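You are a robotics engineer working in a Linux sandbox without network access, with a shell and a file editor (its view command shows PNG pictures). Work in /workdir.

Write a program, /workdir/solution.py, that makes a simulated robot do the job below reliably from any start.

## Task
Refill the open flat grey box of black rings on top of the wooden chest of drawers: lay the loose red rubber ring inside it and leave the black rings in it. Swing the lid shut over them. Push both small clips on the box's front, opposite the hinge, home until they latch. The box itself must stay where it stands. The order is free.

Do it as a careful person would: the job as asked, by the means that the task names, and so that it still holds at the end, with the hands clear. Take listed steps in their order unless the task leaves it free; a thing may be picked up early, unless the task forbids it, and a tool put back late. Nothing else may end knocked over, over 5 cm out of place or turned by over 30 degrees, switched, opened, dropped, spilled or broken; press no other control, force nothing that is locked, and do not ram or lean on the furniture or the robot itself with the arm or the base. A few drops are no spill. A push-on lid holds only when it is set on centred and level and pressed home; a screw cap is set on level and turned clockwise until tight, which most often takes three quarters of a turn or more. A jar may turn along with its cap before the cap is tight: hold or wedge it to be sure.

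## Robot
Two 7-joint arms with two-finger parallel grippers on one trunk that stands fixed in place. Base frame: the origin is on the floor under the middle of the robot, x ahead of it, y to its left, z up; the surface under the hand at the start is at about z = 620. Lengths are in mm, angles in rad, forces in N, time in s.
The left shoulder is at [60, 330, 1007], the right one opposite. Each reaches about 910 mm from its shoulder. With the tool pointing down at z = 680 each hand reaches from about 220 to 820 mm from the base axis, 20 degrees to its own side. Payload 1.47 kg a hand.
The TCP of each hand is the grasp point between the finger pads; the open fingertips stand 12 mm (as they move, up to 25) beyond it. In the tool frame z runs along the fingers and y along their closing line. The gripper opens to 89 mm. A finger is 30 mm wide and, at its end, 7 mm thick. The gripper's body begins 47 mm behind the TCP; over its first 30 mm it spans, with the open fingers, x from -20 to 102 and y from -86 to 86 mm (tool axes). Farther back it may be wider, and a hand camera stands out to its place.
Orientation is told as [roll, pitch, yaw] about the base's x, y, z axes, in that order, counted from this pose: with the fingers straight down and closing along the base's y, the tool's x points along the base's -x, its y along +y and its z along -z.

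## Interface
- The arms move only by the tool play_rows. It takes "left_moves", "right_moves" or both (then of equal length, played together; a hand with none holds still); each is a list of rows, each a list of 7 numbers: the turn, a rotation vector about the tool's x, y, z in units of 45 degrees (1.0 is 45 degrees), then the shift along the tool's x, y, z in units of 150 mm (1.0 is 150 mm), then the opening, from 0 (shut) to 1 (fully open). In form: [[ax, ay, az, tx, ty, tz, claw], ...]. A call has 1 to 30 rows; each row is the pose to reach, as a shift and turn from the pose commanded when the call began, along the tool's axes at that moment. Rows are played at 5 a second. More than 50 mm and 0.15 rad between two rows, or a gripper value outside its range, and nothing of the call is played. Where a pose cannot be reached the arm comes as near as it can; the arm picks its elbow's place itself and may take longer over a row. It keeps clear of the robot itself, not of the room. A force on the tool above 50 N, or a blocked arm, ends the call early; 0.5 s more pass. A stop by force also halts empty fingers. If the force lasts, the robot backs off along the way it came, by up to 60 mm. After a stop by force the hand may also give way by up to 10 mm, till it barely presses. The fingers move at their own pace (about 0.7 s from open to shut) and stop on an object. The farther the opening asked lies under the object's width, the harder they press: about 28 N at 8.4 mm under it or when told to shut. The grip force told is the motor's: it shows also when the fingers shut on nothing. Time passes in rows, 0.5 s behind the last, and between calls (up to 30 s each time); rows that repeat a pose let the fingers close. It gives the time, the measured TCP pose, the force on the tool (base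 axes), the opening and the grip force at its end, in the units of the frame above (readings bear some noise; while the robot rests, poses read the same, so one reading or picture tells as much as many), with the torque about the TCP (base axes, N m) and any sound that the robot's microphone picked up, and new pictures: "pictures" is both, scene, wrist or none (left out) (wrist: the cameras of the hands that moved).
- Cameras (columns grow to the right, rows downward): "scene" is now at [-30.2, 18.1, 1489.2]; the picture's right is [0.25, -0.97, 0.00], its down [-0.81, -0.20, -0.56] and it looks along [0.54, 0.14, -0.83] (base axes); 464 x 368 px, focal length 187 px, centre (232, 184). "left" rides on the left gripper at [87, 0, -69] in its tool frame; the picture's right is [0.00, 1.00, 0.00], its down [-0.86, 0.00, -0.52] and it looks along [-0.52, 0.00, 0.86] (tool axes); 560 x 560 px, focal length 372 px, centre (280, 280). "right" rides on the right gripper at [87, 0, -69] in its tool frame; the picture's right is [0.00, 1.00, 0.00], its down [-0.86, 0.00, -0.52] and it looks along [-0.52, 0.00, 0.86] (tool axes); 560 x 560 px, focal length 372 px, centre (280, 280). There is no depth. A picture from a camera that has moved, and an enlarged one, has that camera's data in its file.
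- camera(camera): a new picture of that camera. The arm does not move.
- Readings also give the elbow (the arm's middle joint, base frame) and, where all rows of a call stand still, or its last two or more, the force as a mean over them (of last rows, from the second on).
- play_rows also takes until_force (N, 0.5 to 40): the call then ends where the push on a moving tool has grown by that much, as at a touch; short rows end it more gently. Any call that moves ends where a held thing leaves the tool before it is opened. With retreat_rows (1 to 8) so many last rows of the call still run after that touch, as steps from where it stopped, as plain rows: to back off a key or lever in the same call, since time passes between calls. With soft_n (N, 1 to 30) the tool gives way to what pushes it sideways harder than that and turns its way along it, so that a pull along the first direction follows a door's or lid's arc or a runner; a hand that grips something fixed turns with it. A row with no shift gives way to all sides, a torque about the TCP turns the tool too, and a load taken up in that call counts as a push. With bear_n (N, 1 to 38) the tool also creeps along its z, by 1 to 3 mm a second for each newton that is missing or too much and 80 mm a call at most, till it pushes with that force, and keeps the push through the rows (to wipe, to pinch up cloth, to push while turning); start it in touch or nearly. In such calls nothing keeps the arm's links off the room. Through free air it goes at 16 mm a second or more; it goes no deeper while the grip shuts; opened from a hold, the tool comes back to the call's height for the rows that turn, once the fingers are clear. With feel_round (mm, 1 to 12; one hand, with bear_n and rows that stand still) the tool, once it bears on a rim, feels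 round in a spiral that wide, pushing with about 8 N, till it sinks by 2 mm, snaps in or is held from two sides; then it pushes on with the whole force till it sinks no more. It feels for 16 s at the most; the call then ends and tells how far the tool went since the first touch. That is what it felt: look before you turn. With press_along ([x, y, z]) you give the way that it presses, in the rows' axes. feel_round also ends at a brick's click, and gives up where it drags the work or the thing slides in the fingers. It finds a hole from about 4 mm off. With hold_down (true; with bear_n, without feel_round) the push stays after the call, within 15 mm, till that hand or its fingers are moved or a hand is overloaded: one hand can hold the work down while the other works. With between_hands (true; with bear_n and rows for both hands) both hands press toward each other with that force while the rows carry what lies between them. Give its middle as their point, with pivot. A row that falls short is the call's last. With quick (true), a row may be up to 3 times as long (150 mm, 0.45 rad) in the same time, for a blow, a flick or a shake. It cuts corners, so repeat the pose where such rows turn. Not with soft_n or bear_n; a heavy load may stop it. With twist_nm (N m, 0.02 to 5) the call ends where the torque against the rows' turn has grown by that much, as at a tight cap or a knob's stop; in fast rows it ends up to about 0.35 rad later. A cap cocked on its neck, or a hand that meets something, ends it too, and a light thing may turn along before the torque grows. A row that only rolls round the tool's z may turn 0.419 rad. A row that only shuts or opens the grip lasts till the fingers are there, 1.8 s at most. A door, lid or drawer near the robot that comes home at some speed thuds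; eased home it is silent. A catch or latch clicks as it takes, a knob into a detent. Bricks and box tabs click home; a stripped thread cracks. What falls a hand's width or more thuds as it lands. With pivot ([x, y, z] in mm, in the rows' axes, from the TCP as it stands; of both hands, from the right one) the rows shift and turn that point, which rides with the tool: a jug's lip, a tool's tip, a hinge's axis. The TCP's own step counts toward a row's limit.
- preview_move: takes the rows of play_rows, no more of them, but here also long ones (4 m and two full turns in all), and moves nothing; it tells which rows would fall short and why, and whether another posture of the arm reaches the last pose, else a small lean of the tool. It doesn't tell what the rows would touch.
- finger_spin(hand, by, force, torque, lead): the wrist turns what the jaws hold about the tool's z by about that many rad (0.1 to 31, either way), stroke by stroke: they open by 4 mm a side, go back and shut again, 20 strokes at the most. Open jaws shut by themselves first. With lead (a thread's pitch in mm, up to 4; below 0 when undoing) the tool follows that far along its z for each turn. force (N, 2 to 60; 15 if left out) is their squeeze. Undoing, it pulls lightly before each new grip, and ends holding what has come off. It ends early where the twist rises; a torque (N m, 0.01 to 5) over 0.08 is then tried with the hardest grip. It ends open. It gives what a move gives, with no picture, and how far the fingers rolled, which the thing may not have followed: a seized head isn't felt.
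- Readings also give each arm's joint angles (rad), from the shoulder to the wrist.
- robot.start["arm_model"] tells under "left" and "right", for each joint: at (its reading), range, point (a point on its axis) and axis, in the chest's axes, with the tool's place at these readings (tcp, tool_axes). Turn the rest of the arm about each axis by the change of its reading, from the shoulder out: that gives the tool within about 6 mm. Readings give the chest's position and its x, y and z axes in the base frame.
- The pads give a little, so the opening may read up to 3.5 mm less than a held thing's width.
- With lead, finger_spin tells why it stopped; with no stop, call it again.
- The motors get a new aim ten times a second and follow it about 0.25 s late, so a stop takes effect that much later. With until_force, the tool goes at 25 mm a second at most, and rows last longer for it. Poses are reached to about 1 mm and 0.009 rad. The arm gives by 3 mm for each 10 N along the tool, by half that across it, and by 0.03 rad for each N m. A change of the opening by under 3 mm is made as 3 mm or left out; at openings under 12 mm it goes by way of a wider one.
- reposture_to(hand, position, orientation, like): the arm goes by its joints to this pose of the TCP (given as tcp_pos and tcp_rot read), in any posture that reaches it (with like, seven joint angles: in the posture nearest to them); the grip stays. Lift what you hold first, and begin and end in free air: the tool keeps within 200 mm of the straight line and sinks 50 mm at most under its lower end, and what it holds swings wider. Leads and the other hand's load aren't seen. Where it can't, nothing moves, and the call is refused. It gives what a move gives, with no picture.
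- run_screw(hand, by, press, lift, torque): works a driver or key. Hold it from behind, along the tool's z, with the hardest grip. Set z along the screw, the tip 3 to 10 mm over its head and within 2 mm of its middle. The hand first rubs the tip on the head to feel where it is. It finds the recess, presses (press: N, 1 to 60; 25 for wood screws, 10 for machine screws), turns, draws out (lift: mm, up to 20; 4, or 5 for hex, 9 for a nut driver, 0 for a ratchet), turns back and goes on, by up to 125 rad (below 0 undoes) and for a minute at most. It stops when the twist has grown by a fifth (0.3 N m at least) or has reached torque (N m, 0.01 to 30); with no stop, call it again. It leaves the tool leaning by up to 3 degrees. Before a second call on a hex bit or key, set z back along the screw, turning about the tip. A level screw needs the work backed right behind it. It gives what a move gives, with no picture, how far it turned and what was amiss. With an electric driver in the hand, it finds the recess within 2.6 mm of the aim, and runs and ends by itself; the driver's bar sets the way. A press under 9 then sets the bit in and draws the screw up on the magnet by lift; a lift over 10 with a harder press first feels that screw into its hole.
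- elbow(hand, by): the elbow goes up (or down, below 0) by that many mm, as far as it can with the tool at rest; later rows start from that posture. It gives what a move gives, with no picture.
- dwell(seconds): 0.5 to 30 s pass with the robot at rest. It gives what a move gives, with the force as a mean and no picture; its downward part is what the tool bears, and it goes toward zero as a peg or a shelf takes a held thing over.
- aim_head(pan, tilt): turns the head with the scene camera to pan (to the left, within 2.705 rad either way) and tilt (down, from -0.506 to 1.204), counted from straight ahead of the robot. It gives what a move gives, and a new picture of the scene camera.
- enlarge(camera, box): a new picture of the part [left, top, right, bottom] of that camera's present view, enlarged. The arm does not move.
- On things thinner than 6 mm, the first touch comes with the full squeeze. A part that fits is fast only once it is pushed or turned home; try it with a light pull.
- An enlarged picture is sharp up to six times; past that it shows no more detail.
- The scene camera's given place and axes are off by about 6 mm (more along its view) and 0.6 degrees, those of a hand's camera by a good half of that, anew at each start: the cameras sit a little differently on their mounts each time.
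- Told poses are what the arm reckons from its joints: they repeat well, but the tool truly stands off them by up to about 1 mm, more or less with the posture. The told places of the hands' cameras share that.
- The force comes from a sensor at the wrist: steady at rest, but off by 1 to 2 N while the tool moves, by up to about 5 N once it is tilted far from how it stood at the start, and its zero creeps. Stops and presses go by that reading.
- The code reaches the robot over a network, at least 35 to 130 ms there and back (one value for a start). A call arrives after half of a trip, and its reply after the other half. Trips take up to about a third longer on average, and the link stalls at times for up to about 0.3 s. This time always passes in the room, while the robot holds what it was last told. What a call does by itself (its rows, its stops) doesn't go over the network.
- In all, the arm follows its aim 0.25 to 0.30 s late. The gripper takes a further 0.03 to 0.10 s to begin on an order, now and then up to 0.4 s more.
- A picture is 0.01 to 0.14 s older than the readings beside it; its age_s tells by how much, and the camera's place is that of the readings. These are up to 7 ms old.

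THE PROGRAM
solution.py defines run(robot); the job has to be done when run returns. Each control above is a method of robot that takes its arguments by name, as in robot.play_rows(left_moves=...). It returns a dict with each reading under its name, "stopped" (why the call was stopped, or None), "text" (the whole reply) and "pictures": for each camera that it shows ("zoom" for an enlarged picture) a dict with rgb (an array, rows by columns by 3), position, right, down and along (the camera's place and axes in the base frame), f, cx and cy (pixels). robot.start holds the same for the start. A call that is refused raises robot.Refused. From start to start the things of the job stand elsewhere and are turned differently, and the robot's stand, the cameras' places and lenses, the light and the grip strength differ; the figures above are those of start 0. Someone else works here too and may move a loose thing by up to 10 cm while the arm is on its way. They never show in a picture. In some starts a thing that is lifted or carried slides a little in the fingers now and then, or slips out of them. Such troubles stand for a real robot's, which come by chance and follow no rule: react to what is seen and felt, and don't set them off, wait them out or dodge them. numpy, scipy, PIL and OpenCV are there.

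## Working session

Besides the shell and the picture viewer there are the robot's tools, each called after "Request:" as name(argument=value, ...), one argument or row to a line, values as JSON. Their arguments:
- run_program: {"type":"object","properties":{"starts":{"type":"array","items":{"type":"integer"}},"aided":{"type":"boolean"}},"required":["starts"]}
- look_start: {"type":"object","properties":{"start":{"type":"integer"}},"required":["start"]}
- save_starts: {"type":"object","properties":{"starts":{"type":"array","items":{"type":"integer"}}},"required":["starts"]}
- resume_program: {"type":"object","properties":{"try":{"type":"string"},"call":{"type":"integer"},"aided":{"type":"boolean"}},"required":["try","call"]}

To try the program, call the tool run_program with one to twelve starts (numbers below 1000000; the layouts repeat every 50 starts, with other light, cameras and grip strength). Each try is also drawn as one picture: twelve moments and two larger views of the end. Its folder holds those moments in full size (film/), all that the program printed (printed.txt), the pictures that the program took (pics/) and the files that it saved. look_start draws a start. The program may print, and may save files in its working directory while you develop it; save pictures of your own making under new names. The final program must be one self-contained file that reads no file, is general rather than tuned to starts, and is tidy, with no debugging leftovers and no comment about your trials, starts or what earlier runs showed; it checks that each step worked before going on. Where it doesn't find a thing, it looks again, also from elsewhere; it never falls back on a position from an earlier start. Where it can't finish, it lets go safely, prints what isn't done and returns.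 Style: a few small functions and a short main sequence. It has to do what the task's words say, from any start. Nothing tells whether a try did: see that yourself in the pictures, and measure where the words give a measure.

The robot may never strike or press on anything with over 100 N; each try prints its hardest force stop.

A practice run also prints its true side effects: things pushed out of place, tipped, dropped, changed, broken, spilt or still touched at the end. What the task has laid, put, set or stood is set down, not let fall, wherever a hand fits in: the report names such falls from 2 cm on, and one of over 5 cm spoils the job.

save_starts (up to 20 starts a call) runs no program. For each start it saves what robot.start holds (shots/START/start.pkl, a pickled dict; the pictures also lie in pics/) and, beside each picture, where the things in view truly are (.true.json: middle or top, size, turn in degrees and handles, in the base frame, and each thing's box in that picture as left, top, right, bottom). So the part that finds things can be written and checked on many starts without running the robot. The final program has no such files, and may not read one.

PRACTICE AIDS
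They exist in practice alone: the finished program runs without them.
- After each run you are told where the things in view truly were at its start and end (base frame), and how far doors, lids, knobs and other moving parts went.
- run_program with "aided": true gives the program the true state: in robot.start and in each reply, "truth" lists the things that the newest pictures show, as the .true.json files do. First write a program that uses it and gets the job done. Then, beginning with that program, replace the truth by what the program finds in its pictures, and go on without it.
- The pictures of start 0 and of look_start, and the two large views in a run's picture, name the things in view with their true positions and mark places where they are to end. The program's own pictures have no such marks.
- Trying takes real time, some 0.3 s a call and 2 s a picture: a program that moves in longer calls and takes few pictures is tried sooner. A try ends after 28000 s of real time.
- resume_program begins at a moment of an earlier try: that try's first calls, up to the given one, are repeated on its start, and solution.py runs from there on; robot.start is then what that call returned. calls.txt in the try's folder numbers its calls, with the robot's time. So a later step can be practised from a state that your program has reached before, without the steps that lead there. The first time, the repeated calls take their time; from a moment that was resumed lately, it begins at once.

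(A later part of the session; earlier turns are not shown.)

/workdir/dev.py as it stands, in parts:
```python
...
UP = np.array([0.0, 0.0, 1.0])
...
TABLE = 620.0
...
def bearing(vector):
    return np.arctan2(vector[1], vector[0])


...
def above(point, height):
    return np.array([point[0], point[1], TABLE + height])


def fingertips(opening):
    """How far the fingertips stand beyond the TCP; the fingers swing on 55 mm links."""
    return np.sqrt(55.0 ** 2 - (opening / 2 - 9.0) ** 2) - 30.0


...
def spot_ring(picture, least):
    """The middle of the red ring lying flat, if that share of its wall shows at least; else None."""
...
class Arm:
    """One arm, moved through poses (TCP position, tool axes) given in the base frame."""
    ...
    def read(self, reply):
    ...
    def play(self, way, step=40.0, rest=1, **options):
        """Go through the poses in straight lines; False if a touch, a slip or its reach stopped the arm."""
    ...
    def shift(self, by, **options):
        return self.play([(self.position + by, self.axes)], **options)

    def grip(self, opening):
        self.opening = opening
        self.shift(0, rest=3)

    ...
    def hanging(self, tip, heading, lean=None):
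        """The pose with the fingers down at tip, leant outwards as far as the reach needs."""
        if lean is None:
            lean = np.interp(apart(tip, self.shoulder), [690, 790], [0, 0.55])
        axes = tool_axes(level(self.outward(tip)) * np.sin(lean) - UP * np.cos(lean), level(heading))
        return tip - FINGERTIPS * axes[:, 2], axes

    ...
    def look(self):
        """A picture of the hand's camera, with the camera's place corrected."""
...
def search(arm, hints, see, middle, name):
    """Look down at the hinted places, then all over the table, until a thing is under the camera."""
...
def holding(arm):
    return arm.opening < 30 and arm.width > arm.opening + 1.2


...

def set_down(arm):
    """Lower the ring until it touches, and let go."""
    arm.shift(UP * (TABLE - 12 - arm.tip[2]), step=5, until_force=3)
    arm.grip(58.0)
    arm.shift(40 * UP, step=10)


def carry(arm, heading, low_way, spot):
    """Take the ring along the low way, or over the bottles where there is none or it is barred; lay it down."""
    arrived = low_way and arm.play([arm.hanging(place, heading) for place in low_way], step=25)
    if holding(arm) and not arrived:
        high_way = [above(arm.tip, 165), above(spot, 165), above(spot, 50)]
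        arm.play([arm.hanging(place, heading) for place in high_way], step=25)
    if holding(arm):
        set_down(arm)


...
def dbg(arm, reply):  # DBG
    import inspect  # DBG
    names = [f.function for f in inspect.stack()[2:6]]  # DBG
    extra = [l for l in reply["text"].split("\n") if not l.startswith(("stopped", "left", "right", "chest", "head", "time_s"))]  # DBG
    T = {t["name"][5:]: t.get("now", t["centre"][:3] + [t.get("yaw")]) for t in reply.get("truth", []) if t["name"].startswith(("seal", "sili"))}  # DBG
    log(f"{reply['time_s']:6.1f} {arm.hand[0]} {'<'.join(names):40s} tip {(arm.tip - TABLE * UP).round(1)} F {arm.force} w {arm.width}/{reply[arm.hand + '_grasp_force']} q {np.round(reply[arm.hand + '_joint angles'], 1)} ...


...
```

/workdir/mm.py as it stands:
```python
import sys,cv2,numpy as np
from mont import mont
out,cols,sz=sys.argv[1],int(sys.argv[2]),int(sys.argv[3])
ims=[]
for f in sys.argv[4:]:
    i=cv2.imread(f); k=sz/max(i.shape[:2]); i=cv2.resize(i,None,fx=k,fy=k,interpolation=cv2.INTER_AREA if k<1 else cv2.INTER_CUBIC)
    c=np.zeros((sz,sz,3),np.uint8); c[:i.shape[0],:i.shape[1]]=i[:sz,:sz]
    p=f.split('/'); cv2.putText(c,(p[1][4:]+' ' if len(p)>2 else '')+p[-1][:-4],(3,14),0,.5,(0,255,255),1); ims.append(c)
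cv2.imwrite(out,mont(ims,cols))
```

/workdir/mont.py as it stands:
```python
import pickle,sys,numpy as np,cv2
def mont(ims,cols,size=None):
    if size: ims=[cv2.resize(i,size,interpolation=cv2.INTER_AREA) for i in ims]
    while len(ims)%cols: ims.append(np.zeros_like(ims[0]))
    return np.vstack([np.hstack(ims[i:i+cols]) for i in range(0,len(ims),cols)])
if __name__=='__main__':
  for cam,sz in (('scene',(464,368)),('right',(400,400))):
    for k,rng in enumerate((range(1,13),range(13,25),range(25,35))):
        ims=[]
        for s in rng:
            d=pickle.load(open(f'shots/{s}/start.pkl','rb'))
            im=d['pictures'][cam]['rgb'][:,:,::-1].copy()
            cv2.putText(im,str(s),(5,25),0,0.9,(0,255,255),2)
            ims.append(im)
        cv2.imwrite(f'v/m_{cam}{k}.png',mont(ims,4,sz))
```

View /tmp/a.png

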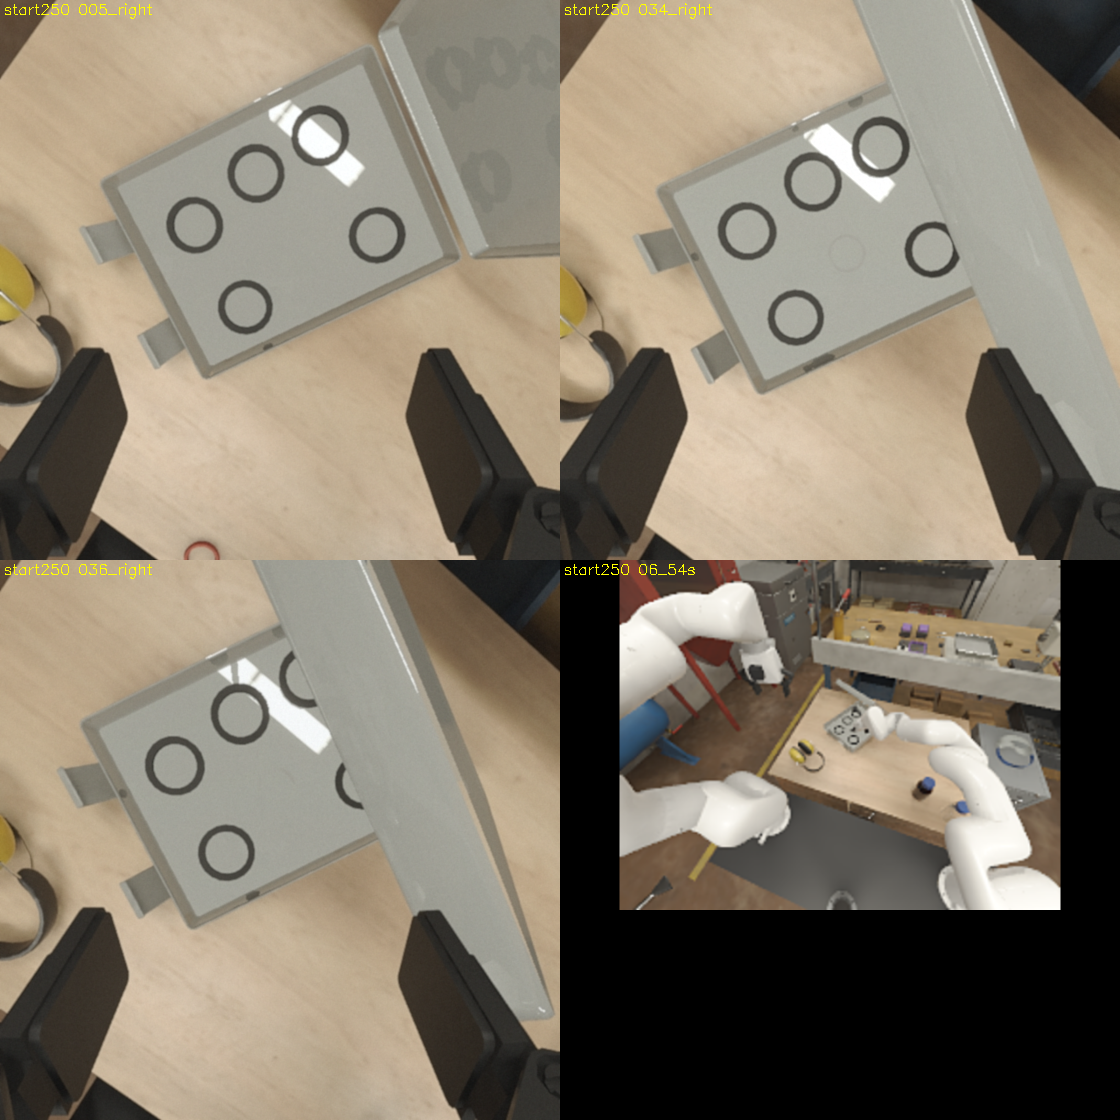

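```bash
cd /workdir && cat > t11.py <<'E'
import glob,re,numpy as np
for d in sorted(glob.glob('runs/0*')):
    try: L=open(d+'/dbg.txt').read().split('\n')
    except: continue
    if int(d[5:8])<26: continue
    hd=None;pk=None
    for i,l in enumerate(L):
        if l.startswith('  heading'): hd=l.split()[1]
        m=re.search(r'tip \[(.*?)\] F \[(.*?)\]',l)
        if not m: continue
        t=np.array(m[1].split(),float);F=np.array(m[2].split(),float)
        if 'grip<pick_up' in l: pk=t
        if 'shift<set_down' in l and 'grip<set_down' in (L[i+1] if i+1<len(L) else ''):
            m2=re.search(r'tip \[(.*?)\] F \[(.*?)\]',L[i+1])
            dist=np.hypot(t[0]-60,t[1]+330); out=np.degrees(np.arctan2(t[1]+330,t[0]-60))
            print(d[5:],'pick',None if pk is None else round(np.hypot(pk[0]-60,pk[1]+330)),'put',round(dist),'rel',None if hd is None else round(float(hd)-out),'z',t[2],'Fz',F[2],'| open Fz',m2[2].split()[2])
E
python3 t11.py
```

```text
028_start1 pick 554 put 552 rel -13 z 4.2 Fz -0.3 | open Fz -0.2
028_start1 pick 549 put 551 rel -13 z 2.5 Fz 0.2 | open Fz 0.1
028_start1 pick 551 put 551 rel -13 z 2.4 Fz 0.3 | open Fz 0.5
028_start1 pick 555 put 553 rel -123 z 3.7 Fz 0.3 | open Fz -0.1
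028_start1 pick 555 put 552 rel -123 z 3.8 Fz 0.2 | open Fz 0.3
028_start1 pick 554 put 553 rel -123 z 8.5 Fz 0.4 | open Fz 0.3
028_start12 pick 411 put 412 rel -18 z 3.3 Fz -0.2 | open Fz -0.2
028_start12 pick 413 put 412 rel -18 z 3.5 Fz -0.3 | open Fz -0.4
028_start12 pick 413 put 414 rel -18 z 3.4 Fz -0.4 | open Fz -0.3
028_start12 pick 414 put 416 rel -23 z 3.4 Fz -0.3 | open Fz -0.3
028_start12 pick 417 put 416 rel -23 z 4.5 Fz -0.4 | open Fz -0.4
028_start12 pick 416 put 415 rel -23 z 2.6 Fz -0.1 | open Fz -0.3
028_start12 pick 416 put 416 rel -23 z 2.7 Fz -0.4 | open Fz -0.5
028_start15 pick 590 put 589 rel -123 z 5.1 Fz 0.0 | open Fz 0.2
028_start15 pick 588 put 589 rel -129 z 19.0 Fz 0.1 | open Fz 0.1
028_start15 pick 590 put 588 rel -129 z 2.8 Fz 0.1 | open Fz 0.2
028_start15 pick 589 put 588 rel -123 z 3.2 Fz -0.1 | open Fz -0.1
028_start15 pick 588 put 589 rel -123 z 2.5 Fz -0.5 | open Fz -0.5
028_start15 pick 589 put 588 rel -123 z 4.4 Fz -0.5 | open Fz -0.5
028_start15 pick 588 put 587 rel -123 z 4.0 Fz -0.6 | open Fz -0.4
028_start18 pick 249 put 249 rel 92 z 3.6 Fz 0.0 | open Fz -0.1
028_start18 pick 250 put 250 rel 93 z 4.4 Fz -0.5 | open Fz -0.4
028_start18 pick 249 put 248 rel 93 z 3.0 Fz -0.2 | open Fz 0.
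028_start18 pick 249 put 248 rel 93 z 2.9 Fz -0.6 | open Fz -0.6
028_start18 pick 248 put 248 rel 94 z 3.6 Fz -0.2 | open Fz -0.1
028_start18 pick 249 put 248 rel 94 z 2.5 Fz -0.4 | open Fz -0.4
030_start19 pick 500 put 590 rel 40 z 7.6 Fz -0.5 | open Fz -0.3
030_start29 pick 523 put 611 rel 40 z 7.1 Fz 0.0 | open Fz 0.
030_start6 pick 557 put 623 rel 35 z 8.9 Fz -0.1 | open Fz -0.1
031_start21 pick 604 put 689 rel 23 z 6.4 Fz 0.0 | open Fz 0.
032_start15 pick 590 put 620 rel 46 z 5.7 Fz -0.1 | open Fz -0.1
032_start19 pick 432 put 591 rel 63 z 7.2 Fz -0.5 | open Fz -0.4
032_start21 pick 551 put 687 rel -35 z 5.8 Fz 0.0 | open Fz 0.
032_start22 pick 576 put 669 rel 115 z 6.2 Fz -0.1 | open Fz -0.2
032_start26 pick 349 put 622 rel 9 z 5.7 Fz 0.8 | open Fz 0.6
032_start29 pick 505 put 610 rel -12 z 7.4 Fz 0.0 | open Fz 0.
032_start30 pick 327 put 644 rel 9 z 7.3 Fz 0.5 | open Fz 0.1
032_start31 pick 368 put 585 rel 29 z 22.1 Fz 0.2 | open Fz 0.1
032_start32 pick 503 put 633 rel 86 z 5.8 Fz 0.0 | open Fz -0.1
032_start34 pick 427 put 621 rel 150 z 6.1 Fz 0.1 | open Fz 0.1
032_start7 pick 420 put 619 rel 34 z 5.8 Fz -0.1 | open Fz 0.2
035_start10 pick 258 put 624 rel 57 z 5.1 Fz 0.4 | open Fz 0.
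035_start11 pick 478 put 624 rel 115 z 6.1 Fz 0.5 | open Fz 0.2
035_start2 pick 220 put 225 rel 35 z -1.5 Fz 0.7 | open Fz -4.2
035_start20 pick 537 put 664 rel 0 z 4.3 Fz 0.3 | open Fz 0.1
035_start23 pick 437 put 701 rel 69 z 5.1 Fz 0.3 | open Fz -0.1
035_start25 pick 312 put 630 rel 11 z 4.4 Fz 0.8 | open Fz 0.2
035_start27 pick 410 put 542 rel 149 z 4.6 Fz 0.7 | open Fz 0.
035_start28 pick 381 put 609 rel 0 z 4.8 Fz 0.3 | open Fz 0.1
035_start3 pick 371 put 589 rel -11 z 5.7 Fz 0.1 | open Fz -0.1
035_start33 pick 259 put 627 rel 86 z 5.5 Fz 0.3 | open Fz 0.
035_start50 pick 396 put 780 rel 10 z 15.4 Fz 0.1 | open Fz 0.2
035_start79 pick 505 put 610 rel -12 z 5.8 Fz 0.5 | open Fz 0.2
038_start2 pick 221 put 226 rel 35 z -0.6 Fz 0.3 | open Fz -5.3
040_start2 pick 220 put 652 rel 126 z 4.8 Fz 0.5 | open Fz 0.3
040_start52 pick 220 put 650 rel 126 z 5.3 Fz 1.0 | open Fz 0.6
040_start57 pick 419 put 617 rel 34 z 3.9 Fz 0.2 | open Fz -0.2
040_start60 pick 256 put 620 rel 109 z 4.3 Fz -0.2 | open Fz -0.2
040_start77 pick 407 put 541 rel 155 z 4.3 Fz -0.2 | open Fz 0.
040_start78 pick 300 put 610 rel 126 z 5.3 Fz 0.6 | open Fz 0.
040_start83 pick 258 put 627 rel 86 z 3.4 Fz 0.5 | open Fz 0.2
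042_start100 pick 395 put 777 rel 10 z 16.7 Fz -0.4 | open Fz -0.4
042_start200 pick 394 put 777 rel 10 z 14.3 Fz 0.3 | open Fz 0.3
042_start221 pick 551 put 688 rel -35 z 5.5 Fz 0.3 | open Fz 0.1
042_start72 pick 574 put 671 rel 109 z 5.5 Fz 0.3 | open Fz 0.4
042_start82 pick 503 put 634 rel 109 z 4.4 Fz -0.3 | open Fz -0.5
043_start102 pick 215 put 652 rel 120 z 4.7 Fz 0.5 | open Fz 0.3
043_start127 pick 411 put 546 rel 155 z 4.9 Fz 0.1 | open Fz 0.1
043_start132 pick 502 put 634 rel 109 z 5.4 Fz 0.1 | open Fz 0.
043_start150 pick 420 put 780 rel 7 z 15.1 Fz 0.2 | open Fz 0.2
043_start250 pick 393 put 779 rel 10 z 14.9 Fz -0.1 | open Fz 7.4
043_start70 pick 536 put 666 rel -5 z 5.0 Fz 0.5 | open Fz 0.
```

```bash
cd /workdir && grep -n "set_down" runs/032_start29/dbg.txt | cut -c1-330; sed -n 14,24p runs/032_start29/calls.txt; grep -l "50 N\|above 50" runs/*/dbg.txt | head
```

```text
35:  50.6 r play<shift<set_down<refill               tip [ 633.9 -123.2    5.3] F [-0.4  0.   0.6] w 24.9/11.8 q [ 0.6  1.  -0.4  1.5  0.5  0.7 -0.1] stopped in row 11 (right hand): the force on the tool changed by as much as was asked; the commanded pose now 
36:  51.6 r play<shift<set_down<refill               tip [ 634.1 -123.1    7.4] F [-0.5  0.   0. ] w 24.9/12.0 q [ 0.6  1.  -0.4  1.5  0.5  0.7 -0.1] 
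37:  52.5 r play<shift<grip<set_down                 tip [ 633.9 -123.5    7.9] F [-0.2 -0.3  0. ] w 47.6/2.9 q [ 0.6  1.  -0.4  1.5  0.5  0.7 -0.1] stopped in row 1 (right hand): the force on the tool passed its limit at 50 N (the readings are from after the stops so far: 1, the hardest at 50 N
38:  54.3 r play<shift<set_down<refill               tip [ 633.3 -123.1   47.9] F [-0.6  0.   0.2] w 58.0/0.0 q [ 0.7  0.9 -0.4  1.6  0.5  0.7 -0.1]  stops so far: 1, the hardest at 50 N
14 36.4 s play_rows
15 37.7 s play_rows
16 40.0 s play_rows
17 41.5 s play_rows
18 47.7 s play_rows
19 50.6 s play_rows
20 51.6 s play_rows
21 52.5 s play_rows
22 54.3 s play_rows
23 56.5 s play_rows
24 58.6 s play_rows
runs/018_start12/dbg.txt
runs/018_start14/dbg.txt
runs/018_start18/dbg.txt
runs/032_start29/dbg.txt
runs/033_start29/dbg.txt
```

```bash
cd /workdir && python3 - <<'E'
s=open('dev.py').read()
old=s[s.index('def set_down(arm):'):s.index('def carry(')]
new='''def set_down(arm):
    """Lower the ring slowly until it all but touches the tray's floor, and let go without pressing it."""
    hangs_lower = abs(arm.axes[2, :2]) @ (27, 36)       # the ring's end or a finger, in a leant hand
    arm.shift(UP * (TABLE + 7 + hangs_lower - arm.tip[2]), step=2, until_force=3)
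    arm.grip(58.0)
    arm.shift(40 * UP, step=10)


'''
open('dev.py','w').write(s.replace(old,new))
E
cat > h_cycle.py <<'E'


def old_set_down(arm):
    arm.shift(UP * (TABLE - 12 - arm.tip[2]), step=5, until_force=3)
    arm.grip(58.0)
    arm.shift(40 * UP, step=10)


def run(robot):
    arm = Arm(robot, "right")
    arm.opening = 22.0
    rng = np.random.default_rng(SEED)
    home = arm.tip.copy(); heading = bearing(arm.axes[:, 0])
    for k in range(N):
        lean = LEANS[k % len(LEANS)]
        spot = above(home + np.r_[rng.uniform(-3, 3, 2), 0], 50)
        arm.play([arm.hanging(spot, heading, lean)], step=25)
        if holding(arm):
            SET(arm)
        arm.opening = 70.0
        arm.play([arm.hanging(above(spot, 60), heading, 0)])
        ring = spot_ring(arm.look(), 0.3)
        print(k, lean, None if ring is None else (ring - spot)[:2].round(), "stops" if "stops so far" in arm.reply["text"] else "")
        if ring is None:
            break
        arm.play([arm.hanging(above(ring, h), heading, 0) for h in (30,)], step=10)
        arm.play([arm.hanging(above(ring, -12), heading, 0)], step=4, until_force=3)
        floor = arm.position - (fingertips(70) - 0.3) * UP
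        for opening in (42.0, 22.0):
            arm.play([(floor + fingertips(opening) * UP, arm.axes)], rest=2)
            arm.grip(opening)
        arm.shift(45 * UP, step=10)
E
(cat dev.py h_cycle.py; echo "SEED=1;N=14;LEANS=[0.5,0.25,0.0];SET=old_set_down") > solution.py
```

```text
(no output)
```

Request:
resume_program(
  try="032_start29",
  call=18,
)

```text
start 29: the program ran to its end; ended at 352 s after 182 calls; force stops 0; side effects: bank b stock is still touched; picture: runs/044_start29/film.png
truly, at the start (base frame, mm): silicone seal middle [565.0, -348.0, 623.0], turned -42.0 degrees; seal box middle [647.0, -97.0, 640.0], turned -121.0 degrees; seal box lid middle [847.0, -216.0, 803.0], turned to 110.0 degrees (shut 0.0, open 110.0); seal box left clip middle [528.0, 43.0, 664.0], turned to 30.0 degrees (shut 0.0, open 80.0); seal box right clip middle [467.0, -60.0, 664.0], turned to 30.0 degrees (shut 0.0, open 80.0); cap middle [450.0, -364.0, 749.0], turned 140.0 degrees
truly, at the end (base frame, mm): silicone seal middle [635.0, -125.0, 670.0], turned -27.0 degrees; seal box middle [647.0, -97.0, 640.0], turned -121.0 degrees; seal box lid middle [847.0, -215.0, 803.0], turned to 110.0 degrees (shut 0.0, open 110.0); seal box left clip middle [528.0, 44.0, 664.0], turned to 30.2 degrees (shut 0.0, open 80.0); seal box right clip middle [467.0, -60.0, 664.0], turned to 30.2 degrees (shut 0.0, open 80.0); shaft seal middle [695.0, -193.0, 626.0], turned -128.0 degrees; shaft seal middle [542.0, -114.0, 626.0], turned -124.0 degrees; shaft seal middle [675.0, -42.0, 626.0], turned -118.0 degrees; shaft seal middle [589.0, -16.0, 626.0], turned -117.0 degrees; shaft seal middle [748.0, -78.0, 626.0], turned -125.0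 degrees; top sheet stock chest drawer middle [541.0, -80.0, 532.0], slid to 0.0 (shut 0.0, open 613.0); second sheet stock chest drawer middle [541.0, -80.0, 431.0], slid to 0.0 (shut 0.0, open 613.0); reagent bottle middle [450.0, -364.0, 688.0], turned 140.0 degrees; cap middle [450.0, -364.0, 749.0], turned 140.0 degrees; third sheet stock chest drawer middle [541.0, -80.0, 330.0], slid to 0.0 (shut 0.0, open 613.0); ear defenders middle [450.0, 205.0, 661.0], turned 160.0 degrees
truly, parts that move: seal box lid turns from 0 (shut) to 110 (open) degrees: 110 at the start, 110 to 110 on the way, 110 at the end; seal box left clip turns from 0 (shut) to 80 (open) degrees: 30 at the start, 30 to 30.2 on the way, 30.2 at the end; seal box right clip turns from 0 (shut) to 80 (open) degrees: 30 at the start, 30 to 30.2 on the way, 30.2 at the end; top sheet stock chest drawer slides from 0 (shut) to 613 (open) mm: 0 at the start, 0 to 0 on the way, 0 at the end; second sheet stock chest drawer slides from 0 (shut) to 613 (open) mm: 0 at the start, 0 to 0 on the way, 0 at the end; third sheet stock chest drawer slides from 0 (shut) to 613 (open) mm: 0 at the start, 0 to 0 on the way, 0 at the end
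0 0.5 [1. 1.] 
1 0.25 [1. 1.] 
2 0.0 [0. 1.] 
3 0.5 [2. 1.] 
4 0.25 [0. 0.] 
5 0.0 [2. 0.] 
6 0.5 [3. 0.] 
7 0.25 [0. 1.] 
8 0.0 [1. 1.] 
9 0.5 [2. 1.] 
10 0.25 [1. 0.] 
11 0.0 [-1. -1.] 
12 0.5 [4. 1.] 
13 0.25 [ 0. -1.]
```

```bash
cd /workdir && grep -n -A7 "^def set_down" dev.py && (cat dev.py h_cycle.py; echo "SEED=2;N=1;LEANS=[None];SET=old_set_down") > solution.py && cat >> solution.py <<'E'


def run(robot):
    arm = Arm(robot, "right")
    arm.opening = 22.0
    arm.shift(UP * (TABLE - 12 - arm.tip[2]), step=5, until_force=3)
    print("touch", arm.tip - TABLE * UP, arm.force, arm.width)
    robot.camera(camera="right")
    for _ in range(4):
        arm.shift(4 * UP, step=2, rest=3)
        print("lift", arm.tip - TABLE * UP, arm.force, arm.width)
    robot.camera(camera="right")
E
```

```text
511:def set_down(arm):
512-    """Lower the ring slowly until it all but touches the tray's floor, and let go without pressing it."""
513-    hangs_lower = abs(arm.axes[2, :2]) @ (27, 36)       # the ring's end or a finger, in a leant hand
514-    arm.shift(UP * (TABLE + 7 + hangs_lower - arm.tip[2]), step=2, until_force=3)
515-    arm.grip(58.0)
516-    arm.shift(40 * UP, step=10)
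517-
518-
```

Request:
resume_program(
  try="043_start250",
  call=19,
)

```text
start 250: the program ran to its end; ended at 60 s after 7 calls; force stops 0; side effects: bank b stock is still touched; picture: runs/045_start250/film.png
truly, at the start (base frame, mm): silicone seal middle [292.0, -11.0, 623.0], turned 85.0 degrees; seal box middle [682.0, 182.0, 640.0], turned -114.0 degrees; seal box lid middle [876.0, 95.0, 812.0], turned to 102.1 degrees (shut 0.0, open 110.0); seal box left clip middle [548.0, 308.0, 664.0], turned to 30.0 degrees (shut 0.0, open 80.0); seal box right clip middle [499.0, 199.0, 664.0], turned to 30.0 degrees (shut 0.0, open 80.0); cap middle [388.0, -220.0, 749.0], turned 140.0 degrees
truly, at the end (base frame, mm): silicone seal middle [669.0, 156.0, 652.0], turned 88.0 degrees; seal box middle [682.0, 182.0, 640.0], turned -114.0 degrees; seal box lid middle [876.0, 95.0, 812.0], turned to 102.1 degrees (shut 0.0, open 110.0); seal box left clip middle [548.0, 308.0, 664.0], turned to 30.0 degrees (shut 0.0, open 80.0); seal box right clip middle [499.0, 199.0, 664.0], turned to 30.0 degrees (shut 0.0, open 80.0); shaft seal middle [579.0, 152.0, 626.0], turned -117.0 degrees; shaft seal middle [739.0, 91.0, 626.0], turned -121.0 degrees; shaft seal middle [703.0, 239.0, 626.0], turned -112.0 degrees; shaft seal middle [615.0, 256.0, 626.0], turned -111.0 degrees; shaft seal middle [780.0, 211.0, 626.0], turned -119.0 degrees; top sheet stock chest drawer middle [541.0, 20.0, 532.0], slid to 0.0 (shut 0.0, open 613.0); second sheet stock chest drawer middle [541.0, 20.0, 431.0], slid to 0.0 (shut 0.0, open 613.0); ear defenders middle [388.0, 350.0, 661.0], turned 160.0 degrees; third sheet stock chest drawer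 middle [541.0, 20.0, 330.0], slid to 0.0 (shut 0.0, open 613.0)
truly, parts that move: seal box lid turns from 0 (shut) to 110 (open) degrees: 102.1 at the start, 102.1 to 102.1 on the way, 102.1 at the end; seal box left clip turns from 0 (shut) to 80 (open) degrees: 30 at the start, 30 to 30 on the way, 30 at the end; seal box right clip turns from 0 (shut) to 80 (open) degrees: 30 at the start, 30 to 30 on the way, 30 at the end; top sheet stock chest drawer slides from 0 (shut) to 613 (open) mm: 0 at the start, 0 to 0 on the way, 0 at the end; second sheet stock chest drawer slides from 0 (shut) to 613 (open) mm: 0 at the start, 0 to 0 on the way, 0 at the end; third sheet stock chest drawer slides from 0 (shut) to 613 (open) mm: 0 at the start, 0 to 0 on the way, 0 at the end
touch [669.72533417 154.88555948  14.60293804] [0.2 0.  0. ] 24.4
lift [669.52533417 154.98555948  18.30293804] [ 0.3 -0.1 -0.1] 24.4
lift [669.52533417 155.18555948  22.90293804] [ 0.3  0.  -0.2] 24.4
lift [669.62533417 155.18555948  27.40293804] [ 0.3  0.  -0.1] 24.4
lift [669.42533417 155.28555948  30.40293804] [ 0.3 -0.1 -0.3] 24.4
```

```bash
cd /workdir && cp dev.py solution.py && cat >> solution.py <<'E'


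def run(robot):
    arm = Arm(robot, "right")
    arm.opening = 22.0
    arm.grip(58.0)
    print("open", (arm.tip - TABLE * UP).round(1), arm.force, arm.width, arm.reply["stopped"])
    arm.shift(40 * UP, step=10)
    robot.camera(camera="right")
E
```

```text
(no output)
```

Request:
resume_program(
  try="043_start250",
  call=20,
)

```text
start 250: the program ran to its end; ended at 56 s after 3 calls; force stops 0; side effects: seal box lid is still touched; picture: runs/046_start250/film.png
truly, at the start (base frame, mm): silicone seal middle [292.0, -11.0, 623.0], turned 85.0 degrees; seal box middle [682.0, 182.0, 640.0], turned -114.0 degrees; seal box lid middle [876.0, 95.0, 812.0], turned to 102.1 degrees (shut 0.0, open 110.0); seal box left clip middle [548.0, 308.0, 664.0], turned to 30.0 degrees (shut 0.0, open 80.0); seal box right clip middle [499.0, 199.0, 664.0], turned to 30.0 degrees (shut 0.0, open 80.0); cap middle [388.0, -220.0, 749.0], turned 140.0 degrees
truly, at the end (base frame, mm): seal box middle [689.0, 179.0, 646.0], turned -116.0 degrees; seal box lid middle [759.0, 153.0, 803.0], turned to 50.8 degrees (shut 0.0, open 110.0); seal box right clip middle [507.0, 203.0, 673.0], turned to 30.1 degrees (shut 0.0, open 80.0); shaft seal middle [582.0, 160.0, 635.0], turned -121.0 degrees; shaft seal middle [740.0, 88.0, 635.0], turned -125.0 degrees; shaft seal middle [712.0, 239.0, 629.0], turned -115.0 degrees; shaft seal middle [624.0, 261.0, 630.0], turned -114.0 degrees; shaft seal middle [788.0, 206.0, 629.0], turned -123.0 degrees; top sheet stock chest drawer middle [541.0, 20.0, 532.0], slid to 0.0 (shut 0.0, open 613.0); second sheet stock chest drawer middle [541.0, 20.0, 431.0], slid to 0.0 (shut 0.0, open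 613.0); ear defenders middle [388.0, 350.0, 661.0], turned 160.0 degrees; third sheet stock chest drawer middle [541.0, 20.0, 330.0], slid to 0.0 (shut 0.0, open 613.0)
truly, parts that move: seal box lid turns from 0 (shut) to 110 (open) degrees: 102.1 at the start, 48 to 102.1 on the way, 50.8 at the end; seal box left clip turns from 0 (shut) to 80 (open) degrees: 30 at the start, 30 to 30 on the way, 30 at the end; seal box right clip turns from 0 (shut) to 80 (open) degrees: 30 at the start, 30 to 30.1 on the way, 30.1 at the end; top sheet stock chest drawer slides from 0 (shut) to 613 (open) mm: 0 at the start, 0 to 0 on the way, 0 at the end; second sheet stock chest drawer slides from 0 (shut) to 613 (open) mm: 0 at the start, 0 to 0 on the way, 0 at the end; third sheet stock chest drawer slides from 0 (shut) to 613 (open) mm: 0 at the start, 0 to 0 on the way, 0 at the end
open [670.6 155.9  17.3] [ 0.5 -0.4  3.5] 58.4 None
```

```bash
cd /workdir && cp dev.py solution.py && cat >> solution.py <<'E'


def run(robot):
    arm = Arm(robot, "right")
    arm.opening = 22.0
    arm.play([(arm.position, arm.axes, opening) for opening in np.arange(25.5, 58, 3.5)], rest=2)
    print("open", (arm.tip - TABLE * UP).round(1), arm.force, arm.width, arm.reply["stopped"], arm.reply["time_s"])
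    arm.shift(40 * UP, step=10)
    robot.camera(camera="right")
E
```

```text
(no output)
```

Request:
resume_program(
  try="043_start250",
  call=20,
)

```text
start 250: the program ran to its end; ended at 57 s after 3 calls; force stops 0; side effects: none; picture: runs/047_start250/film.png
truly, at the start (base frame, mm): silicone seal middle [292.0, -11.0, 623.0], turned 85.0 degrees; seal box middle [682.0, 182.0, 640.0], turned -114.0 degrees; seal box lid middle [876.0, 95.0, 812.0], turned to 102.1 degrees (shut 0.0, open 110.0); seal box left clip middle [548.0, 308.0, 664.0], turned to 30.0 degrees (shut 0.0, open 80.0); seal box right clip middle [499.0, 199.0, 664.0], turned to 30.0 degrees (shut 0.0, open 80.0); cap middle [388.0, -220.0, 749.0], turned 140.0 degrees
truly, at the end (base frame, mm): silicone seal middle [673.0, 158.0, 626.0], turned 86.0 degrees; seal box middle [682.0, 182.0, 640.0], turned -114.0 degrees; seal box lid middle [876.0, 95.0, 812.0], turned to 102.1 degrees (shut 0.0, open 110.0); seal box right clip middle [499.0, 199.0, 664.0], turned to 30.0 degrees (shut 0.0, open 80.0); shaft seal middle [579.0, 152.0, 626.0], turned -117.0 degrees; shaft seal middle [739.0, 91.0, 626.0], turned -121.0 degrees; shaft seal middle [703.0, 239.0, 626.0], turned -112.0 degrees; shaft seal middle [615.0, 256.0, 626.0], turned -111.0 degrees; shaft seal middle [780.0, 211.0, 626.0], turned -119.0 degrees; top sheet stock chest drawer middle [541.0, 20.0, 532.0], slid to 0.0 (shut 0.0, open 613.0); second sheet stock chest drawer middle [541.0, 20.0, 431.0], slid to 0.0 (shut 0.0, open 613.0); ear defenders middle [388.0, 350.0, 661.0], turned 160.0 degrees; third sheet stock chest drawer middle [541.0, 20.0, 330.0], slid to 0.0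 (shut 0.0, open 613.0)
truly, parts that move: seal box lid turns from 0 (shut) to 110 (open) degrees: 102.1 at the start, 102.1 to 102.1 on the way, 102.1 at the end; seal box left clip turns from 0 (shut) to 80 (open) degrees: 30 at the start, 30 to 30 on the way, 30 at the end; seal box right clip turns from 0 (shut) to 80 (open) degrees: 30 at the start, 30 to 30 on the way, 30 at the end; top sheet stock chest drawer slides from 0 (shut) to 613 (open) mm: 0 at the start, 0 to 0 on the way, 0 at the end; second sheet stock chest drawer slides from 0 (shut) to 613 (open) mm: 0 at the start, 0 to 0 on the way, 0 at the end; third sheet stock chest drawer slides from 0 (shut) to 613 (open) mm: 0 at the start, 0 to 0 on the way, 0 at the end
open [669.8 154.9  14.7] [ 0.2  0.1 -0.1] 56.4 None 55.4
```

Request:
resume_program(
  try="032_start29",
  call=20,
)

```text
start 29: the program ran to its end; ended at 54 s after 3 calls; force stops 1, the hardest at 50 N; side effects: none; picture: runs/048_start29/film.png
truly, at the start (base frame, mm): silicone seal middle [565.0, -348.0, 623.0], turned -42.0 degrees; seal box middle [647.0, -97.0, 640.0], turned -121.0 degrees; seal box lid middle [847.0, -216.0, 803.0], turned to 110.0 degrees (shut 0.0, open 110.0); seal box left clip middle [528.0, 43.0, 664.0], turned to 30.0 degrees (shut 0.0, open 80.0); seal box right clip middle [467.0, -60.0, 664.0], turned to 30.0 degrees (shut 0.0, open 80.0); cap middle [450.0, -364.0, 749.0], turned 140.0 degrees
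truly, at the end (base frame, mm): silicone seal middle [635.0, -123.0, 626.0], turned -37.0 degrees; seal box middle [647.0, -97.0, 640.0], turned -121.0 degrees; seal box lid middle [847.0, -216.0, 803.0], turned to 110.0 degrees (shut 0.0, open 110.0); seal box left clip middle [528.0, 43.0, 664.0], turned to 30.0 degrees (shut 0.0, open 80.0); seal box right clip middle [467.0, -60.0, 664.0], turned to 30.0 degrees (shut 0.0, open 80.0); shaft seal middle [675.0, -42.0, 626.0], turned -118.0 degrees; shaft seal middle [542.0, -114.0, 626.0], turned -123.0 degrees; shaft seal middle [694.0, -193.0, 626.0], turned -128.0 degrees; shaft seal middle [589.0, -16.0, 626.0], turned -117.0 degrees; shaft seal middle [748.0, -78.0, 626.0], turned -125.0 degrees; top sheet stock chest drawer middle [541.0, -80.0, 532.0], slid to 0.0 (shut 0.0, open 613.0); second sheet stock chest drawer middle [541.0, -80.0, 431.0], slid to 0.0 (shut 0.0, open 613.0); reagent bottle middle [450.0, -364.0, 688.0], turned 140.0 degrees; third sheet stock chest drawer middle [541.0, -80.0, 330.0], slid to 0.0 (shut 0.0, open 613.0); ear defenders middle [450.0, 205.0, 661.0], turned 160.0 degrees; hex key set middle [870.0, -450.0, 634.0], turned 90.0 degrees
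truly, parts that move: seal box lid turns from 0 (shut) to 110 (open) degrees: 110 at the start, 110 to 110 on the way, 110 at the end; seal box left clip turns from 0 (shut) to 80 (open) degrees: 30 at the start, 30 to 30 on the way, 30 at the end; seal box right clip turns from 0 (shut) to 80 (open) degrees: 30 at the start, 30 to 30 on the way, 30 at the end; top sheet stock chest drawer slides from 0 (shut) to 613 (open) mm: 0 at the start, 0 to 0 on the way, 0 at the end; second sheet stock chest drawer slides from 0 (shut) to 613 (open) mm: 0 at the start, 0 to 0 on the way, 0 at the end; third sheet stock chest drawer slides from 0 (shut) to 613 (open) mm: 0 at the start, 0 to 0 on the way, 0 at the end
open [ 634.7 -123.     9.9] [-0.8  0.   4.4] 29.1 stopped in row 2 (right hand): the force on the tool passed its limit at 50 N (the readings are from after the stop); the commanded pose is now the measured one 52.5
```

```bash
cd /workdir && cp dev.py solution.py && cat >> solution.py <<'E'


def run(robot):
    arm = Arm(robot, "right")
    arm.opening = 22.0
    box = [170, 330, 390, 550]
    robot.enlarge(camera="right", box=box)
    for opening in (25.5, 29, 32.5, 36, 40, 44, 50):
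        arm.grip(opening)
        print("open", opening, (arm.tip - TABLE * UP).round(1), arm.force, arm.width, arm.reply["right_grasp_force"], (arm.reply["stopped"] or "")[:60])
        robot.enlarge(camera="right", box=box)
E
```

```text
(no output)
```

Request:
resume_program(
  try="032_start29",
  call=20,
)

```text
start 29: the program ran to its end; ended at 62 s after 15 calls; force stops 1, the hardest at 50 N; side effects: none; picture: runs/049_start29/film.png
truly, at the start (base frame, mm): silicone seal middle [565.0, -348.0, 623.0], turned -42.0 degrees; seal box middle [647.0, -97.0, 640.0], turned -121.0 degrees; seal box lid middle [847.0, -216.0, 803.0], turned to 110.0 degrees (shut 0.0, open 110.0); seal box left clip middle [528.0, 43.0, 664.0], turned to 30.0 degrees (shut 0.0, open 80.0); seal box right clip middle [467.0, -60.0, 664.0], turned to 30.0 degrees (shut 0.0, open 80.0); cap middle [450.0, -364.0, 749.0], turned 140.0 degrees
truly, at the end (base frame, mm): silicone seal middle [635.0, -123.0, 626.0], turned -37.0 degrees; seal box middle [647.0, -97.0, 640.0], turned -121.0 degrees; seal box lid middle [847.0, -216.0, 803.0], turned to 110.0 degrees (shut 0.0, open 110.0); shaft seal middle [694.0, -193.0, 626.0], turned -128.0 degrees; shaft seal middle [675.0, -42.0, 626.0], turned -118.0 degrees; shaft seal middle [542.0, -114.0, 626.0], turned -123.0 degrees; shaft seal middle [589.0, -16.0, 626.0], turned -117.0 degrees; shaft seal middle [748.0, -78.0, 626.0], turned -125.0 degrees; top sheet stock chest drawer middle [541.0, -80.0, 532.0], slid to 0.0 (shut 0.0, open 613.0); second sheet stock chest drawer middle [541.0, -80.0, 431.0], slid to 0.0 (shut 0.0, open 613.0); reagent bottle middle [450.0, -364.0, 688.0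], turned 140.0 degrees; third sheet stock chest drawer middle [541.0, -80.0, 330.0], slid to 0.0 (shut 0.0, open 613.0); ear defenders middle [450.0, 205.0, 661.0], turned 160.0 degrees
truly, parts that move: seal box lid turns from 0 (shut) to 110 (open) degrees: 110 at the start, 110 to 110 on the way, 110 at the end; seal box left clip turns from 0 (shut) to 80 (open) degrees: 30 at the start, 30 to 30 on the way, 30 at the end; seal box right clip turns from 0 (shut) to 80 (open) degrees: 30 at the start, 30 to 30 on the way, 30 at the end; top sheet stock chest drawer slides from 0 (shut) to 613 (open) mm: 0 at the start, 0 to 0 on the way, 0 at the end; second sheet stock chest drawer slides from 0 (shut) to 613 (open) mm: 0 at the start, 0 to 0 on the way, 0 at the end; third sheet stock chest drawer slides from 0 (shut) to 613 (open) mm: 0 at the start, 0 to 0 on the way, 0 at the end
open 25.5 [ 634.9 -123.8    9.7] [-0.6 -0.6  5.3] 28.8 1.9 stopped in row 2 (right hand): the force on the tool passed 
open 29 [ 634.9 -123.8    9.7] [-0.7 -0.9  4.3] 28.8 1.8 
open 32.5 [ 634.6 -123.9    9.7] [ 0.  -0.1  0.1] 31.9 0.0 
open 36 [ 634.7 -123.9    9.7] [-0.2 -0.2  0. ] 36.1 0.1 
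open 40 [ 634.7 -123.9    9.7] [-0.1  0.1  0. ] 40.0 0.1 
open 44 [ 634.7 -123.9    9.7] [-0.2  0.   0.6] 44.0 0.0 
open 50 [ 634.7 -123.9    9.7] [-0.3  0.1  0. ] 50.1 0.1
```

```bash
cd /workdir && ls runs/049_start29/pics/ | grep png; python3 mm.py /tmp/a.png 4 380 $(ls runs/049_start29/pics/*zoom*.png)
```

```text
030_zoom.png
032_zoom.png
034_zoom.png
037_zoom.png
039_zoom.png
041_zoom.png
043_zoom.png
046_zoom.png
```

View /tmp/a.png

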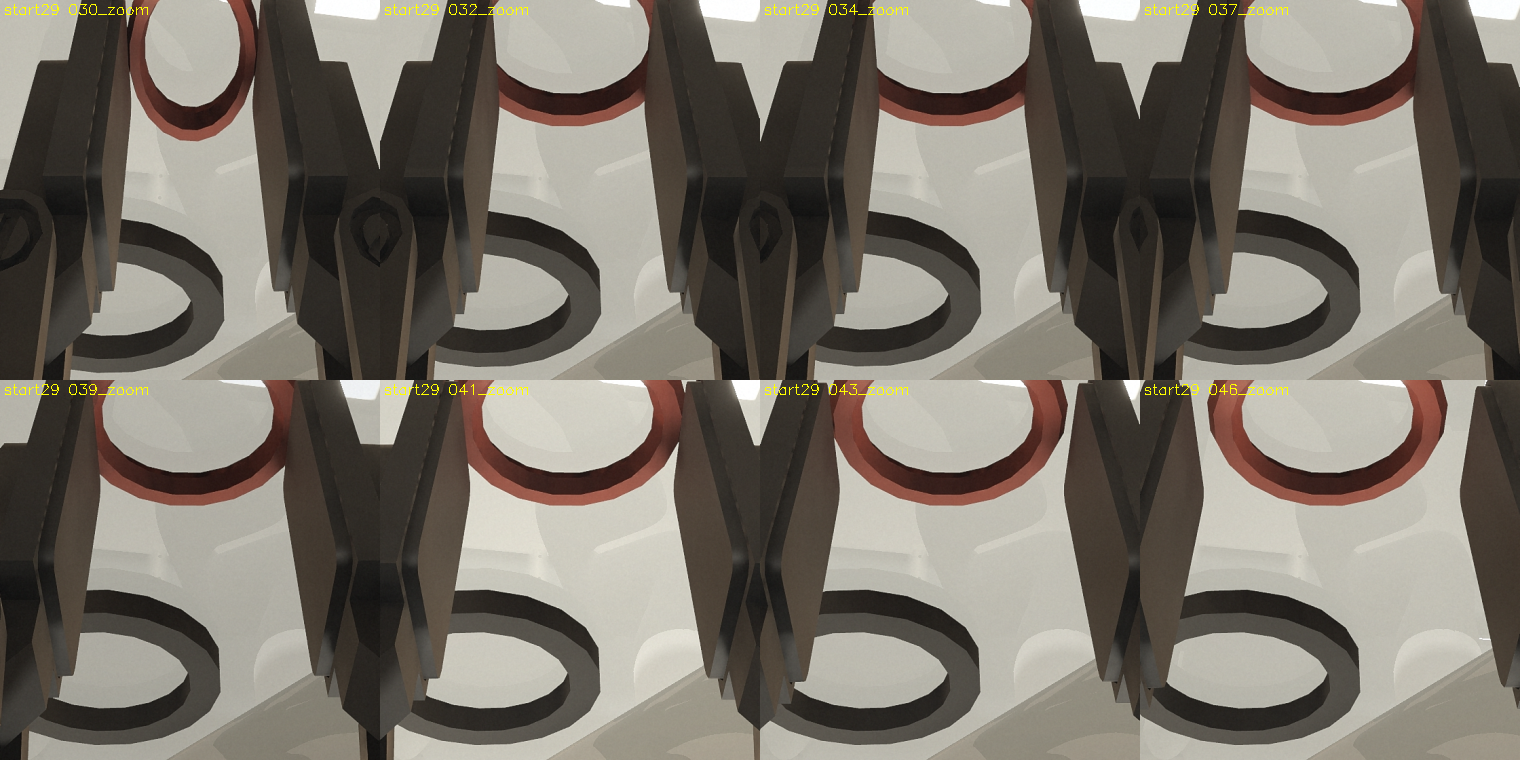

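```bash
cd /workdir && cat > h_cycle.py <<'E'


def gap_set_down(arm, gap):
    lower = abs(arm.axes[2, :2]) @ (15, 22)
    arm.shift(UP * (TABLE + 4.5 + gap + lower - arm.tip[2]), step=5, until_force=3)
    z = arm.tip[2]
    arm.grip(58.0)
    note = f"z {z - TABLE:.1f} up {arm.tip[2] - z:.1f} F {arm.force[2]} {'STOP' if arm.reply['stopped'] else ''}"
    arm.shift(40 * UP, step=10)
    return note


def run(robot):
    arm = Arm(robot, "right")
    arm.opening = 22.0
    rng = np.random.default_rng(SEED)
    home = arm.tip.copy(); heading = bearing(arm.axes[:, 0])
    for k, (gap, lean, turn) in enumerate(CASES):
        spot = above(home + np.r_[rng.uniform(-3, 3, 2), 0], 50)
        arm.play([arm.hanging(spot, heading + turn, lean)], step=25)
        note = gap_set_down(arm, gap) if holding(arm) else "slipped"
        arm.opening = 70.0
        arm.play([arm.hanging(above(spot, 60), heading, 0)])
        ring = spot_ring(arm.look(), 0.3)
        print(gap, lean, turn, None if ring is None else (ring - spot)[:2].round(), note)
        if ring is None:
            break
        arm.play([arm.hanging(above(ring, h), heading, 0) for h in (20,)], step=10)
        arm.play([arm.hanging(above(ring, -12), heading, 0)], step=4, until_force=3)
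        floor = arm.position - (fingertips(70) - 0.3) * UP
        for opening in (42.0, 22.0):
            arm.play([(floor + fingertips(opening) * UP, arm.axes)], rest=2)
            arm.grip(opening)
        arm.shift(45 * UP, step=10)
E
(cat dev.py h_cycle.py; echo "SEED=1;CASES=[(g,0,0) for g in (10,8,7,6,5,4,3,2) for _ in range(3)]") > solution.py
```

```text
(no output)
```

Request:
resume_program(
  try="032_start29",
  call=18,
)

```text
start 29: the program ran to its end; ended at 538 s after 312 calls; force stops 0; side effects: bank b stock is still touched; picture: runs/050_start29/film.png
truly, at the start (base frame, mm): silicone seal middle [565.0, -348.0, 623.0], turned -42.0 degrees; seal box middle [647.0, -97.0, 640.0], turned -121.0 degrees; seal box lid middle [847.0, -216.0, 803.0], turned to 110.0 degrees (shut 0.0, open 110.0); seal box left clip middle [528.0, 43.0, 664.0], turned to 30.0 degrees (shut 0.0, open 80.0); seal box right clip middle [467.0, -60.0, 664.0], turned to 30.0 degrees (shut 0.0, open 80.0); cap middle [450.0, -364.0, 749.0], turned 140.0 degrees
truly, at the end (base frame, mm): silicone seal middle [635.0, -120.0, 670.0], turned -27.0 degrees; seal box middle [647.0, -97.0, 640.0], turned -121.0 degrees; seal box lid middle [847.0, -216.0, 803.0], turned to 110.0 degrees (shut 0.0, open 110.0); seal box left clip middle [528.0, 43.0, 664.0], turned to 30.3 degrees (shut 0.0, open 80.0); seal box right clip middle [467.0, -60.0, 664.0], turned to 30.3 degrees (shut 0.0, open 80.0); shaft seal middle [675.0, -42.0, 626.0], turned -118.0 degrees; shaft seal middle [542.0, -114.0, 626.0], turned -123.0 degrees; shaft seal middle [695.0, -193.0, 626.0], turned -128.0 degrees; shaft seal middle [589.0, -16.0, 626.0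], turned -117.0 degrees; shaft seal middle [748.0, -78.0, 626.0], turned -125.0 degrees; top sheet stock chest drawer middle [541.0, -80.0, 532.0], slid to 0.0 (shut 0.0, open 613.0); second sheet stock chest drawer middle [541.0, -80.0, 431.0], slid to 0.0 (shut 0.0, open 613.0); reagent bottle middle [450.0, -364.0, 688.0], turned 140.0 degrees; third sheet stock chest drawer middle [541.0, -80.0, 330.0], slid to 0.0 (shut 0.0, open 613.0); ear defenders middle [450.0, 205.0, 661.0], turned 160.0 degrees; hex key set middle [870.0, -450.0, 634.0], turned 90.0 degrees
truly, parts that move: seal box lid turns from 0 (shut) to 110 (open) degrees: 110 at the start, 110 to 110 on the way, 110 at the end; seal box left clip turns from 0 (shut) to 80 (open) degrees: 30 at the start, 30 to 30.3 on the way, 30.3 at the end; seal box right clip turns from 0 (shut) to 80 (open) degrees: 30 at the start, 30 to 30.3 on the way, 30.3 at the end; top sheet stock chest drawer slides from 0 (shut) to 613 (open) mm: 0 at the start, 0 to 0 on the way, 0 at the end; second sheet stock chest drawer slides from 0 (shut) to 613 (open) mm: 0 at the start, 0 to 0 on the way, 0 at the end; third sheet stock chest drawer slides from 0 (shut) to 613 (open) mm: 0 at the start, 0 to 0 on the way, 0 at the end
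10 0 0 [ 1. -1.] z 14.3 up 0.0 F 0.3 
10 0 0 [-0. -1.] z 14.5 up 0.0 F 0.1 
10 0 0 [0. 1.] z 14.6 up -0.1 F 0.0 
8 0 0 [ 2. -0.] z 17.2 up 0.2 F 0.0 
8 0 0 [-1.  0.] z 13.2 up 0.0 F 0.6 
8 0 0 [ 1. -1.] z 12.5 up 0.1 F 0.0 
7 0 0 [0. 0.] z 11.6 up 0.1 F 0.2 
7 0 0 [-1.  1.] z 11.8 up 0.0 F 0.2 
7 0 0 [-0. -0.] z 11.1 up 0.2 F 0.2 
6 0 0 [1. 1.] z 9.8 up 1.5 F 0.3 
6 0 0 [2. 0.] z 9.8 up 0.1 F 0.0 
6 0 0 [-1. -1.] z 10.1 up 0.0 F 0.2 
5 0 0 [-1.  1.] z 9.8 up 0.1 F 0.4 
5 0 0 [0. 0.] z 9.4 up 0.0 F 0.3 
5 0 0 [ 1. -1.] z 9.8 up 0.0 F 0.5 
4 0 0 [-1. -0.] z 8.1 up 0.1 F 0.3 
4 0 0 [-0. -1.] z 8.1 up 0.0 F 0.4 
4 0 0 [-0. -0.] z 8.6 up 0.0 F 0.2 
3 0 0 [0. 0.] z 7.9 up 0.0 F 0.5 
3 0 0 [-1.  0.] z 7.8 up 0.1 F 0.2 
3 0 0 [-0.  0.] z 7.8 up 0.0 F 0.6 
2 0 0 [0. 1.] z 6.7 up 0.0 F 0.4 
2 0 0 [ 0. -2.] z 26.6 up -0.1 F 0.5 
2 0 0 [1. 1.] z 6.6 up 0.0 F 0.4
```

```bash
cd /workdir && python3 - <<'E'
s=open('dev.py').read()
old=s[s.index('def set_down(arm):'):s.index('def carry(')]
new='''def set_down(arm):
    """Lower the ring to just over the tray's floor and ease the jaws open.

    The fingertips keep a ring's thickness off the floor, so that it can't wedge under them as it springs back.
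    """
    lowest_corner = abs(arm.axes[2, :2]) @ (15, 22)
    arm.shift(UP * (TABLE + 13 + lowest_corner - arm.tip[2]), step=5, until_force=3)
    arm.play([(arm.position, arm.axes, opening) for opening in np.linspace(26, 58, 9)], rest=2)
    arm.shift(40 * UP, step=10)


'''
open('dev.py','w').write(s.replace(old,new))
E
cp dev.py solution.py && cat >> solution.py <<'E'


def run(robot):
    arm = Arm(robot, "right")
    arm.opening = 22.0
    set_down(arm)
    robot.camera(camera="right")
E
```

```text
(no output)
```

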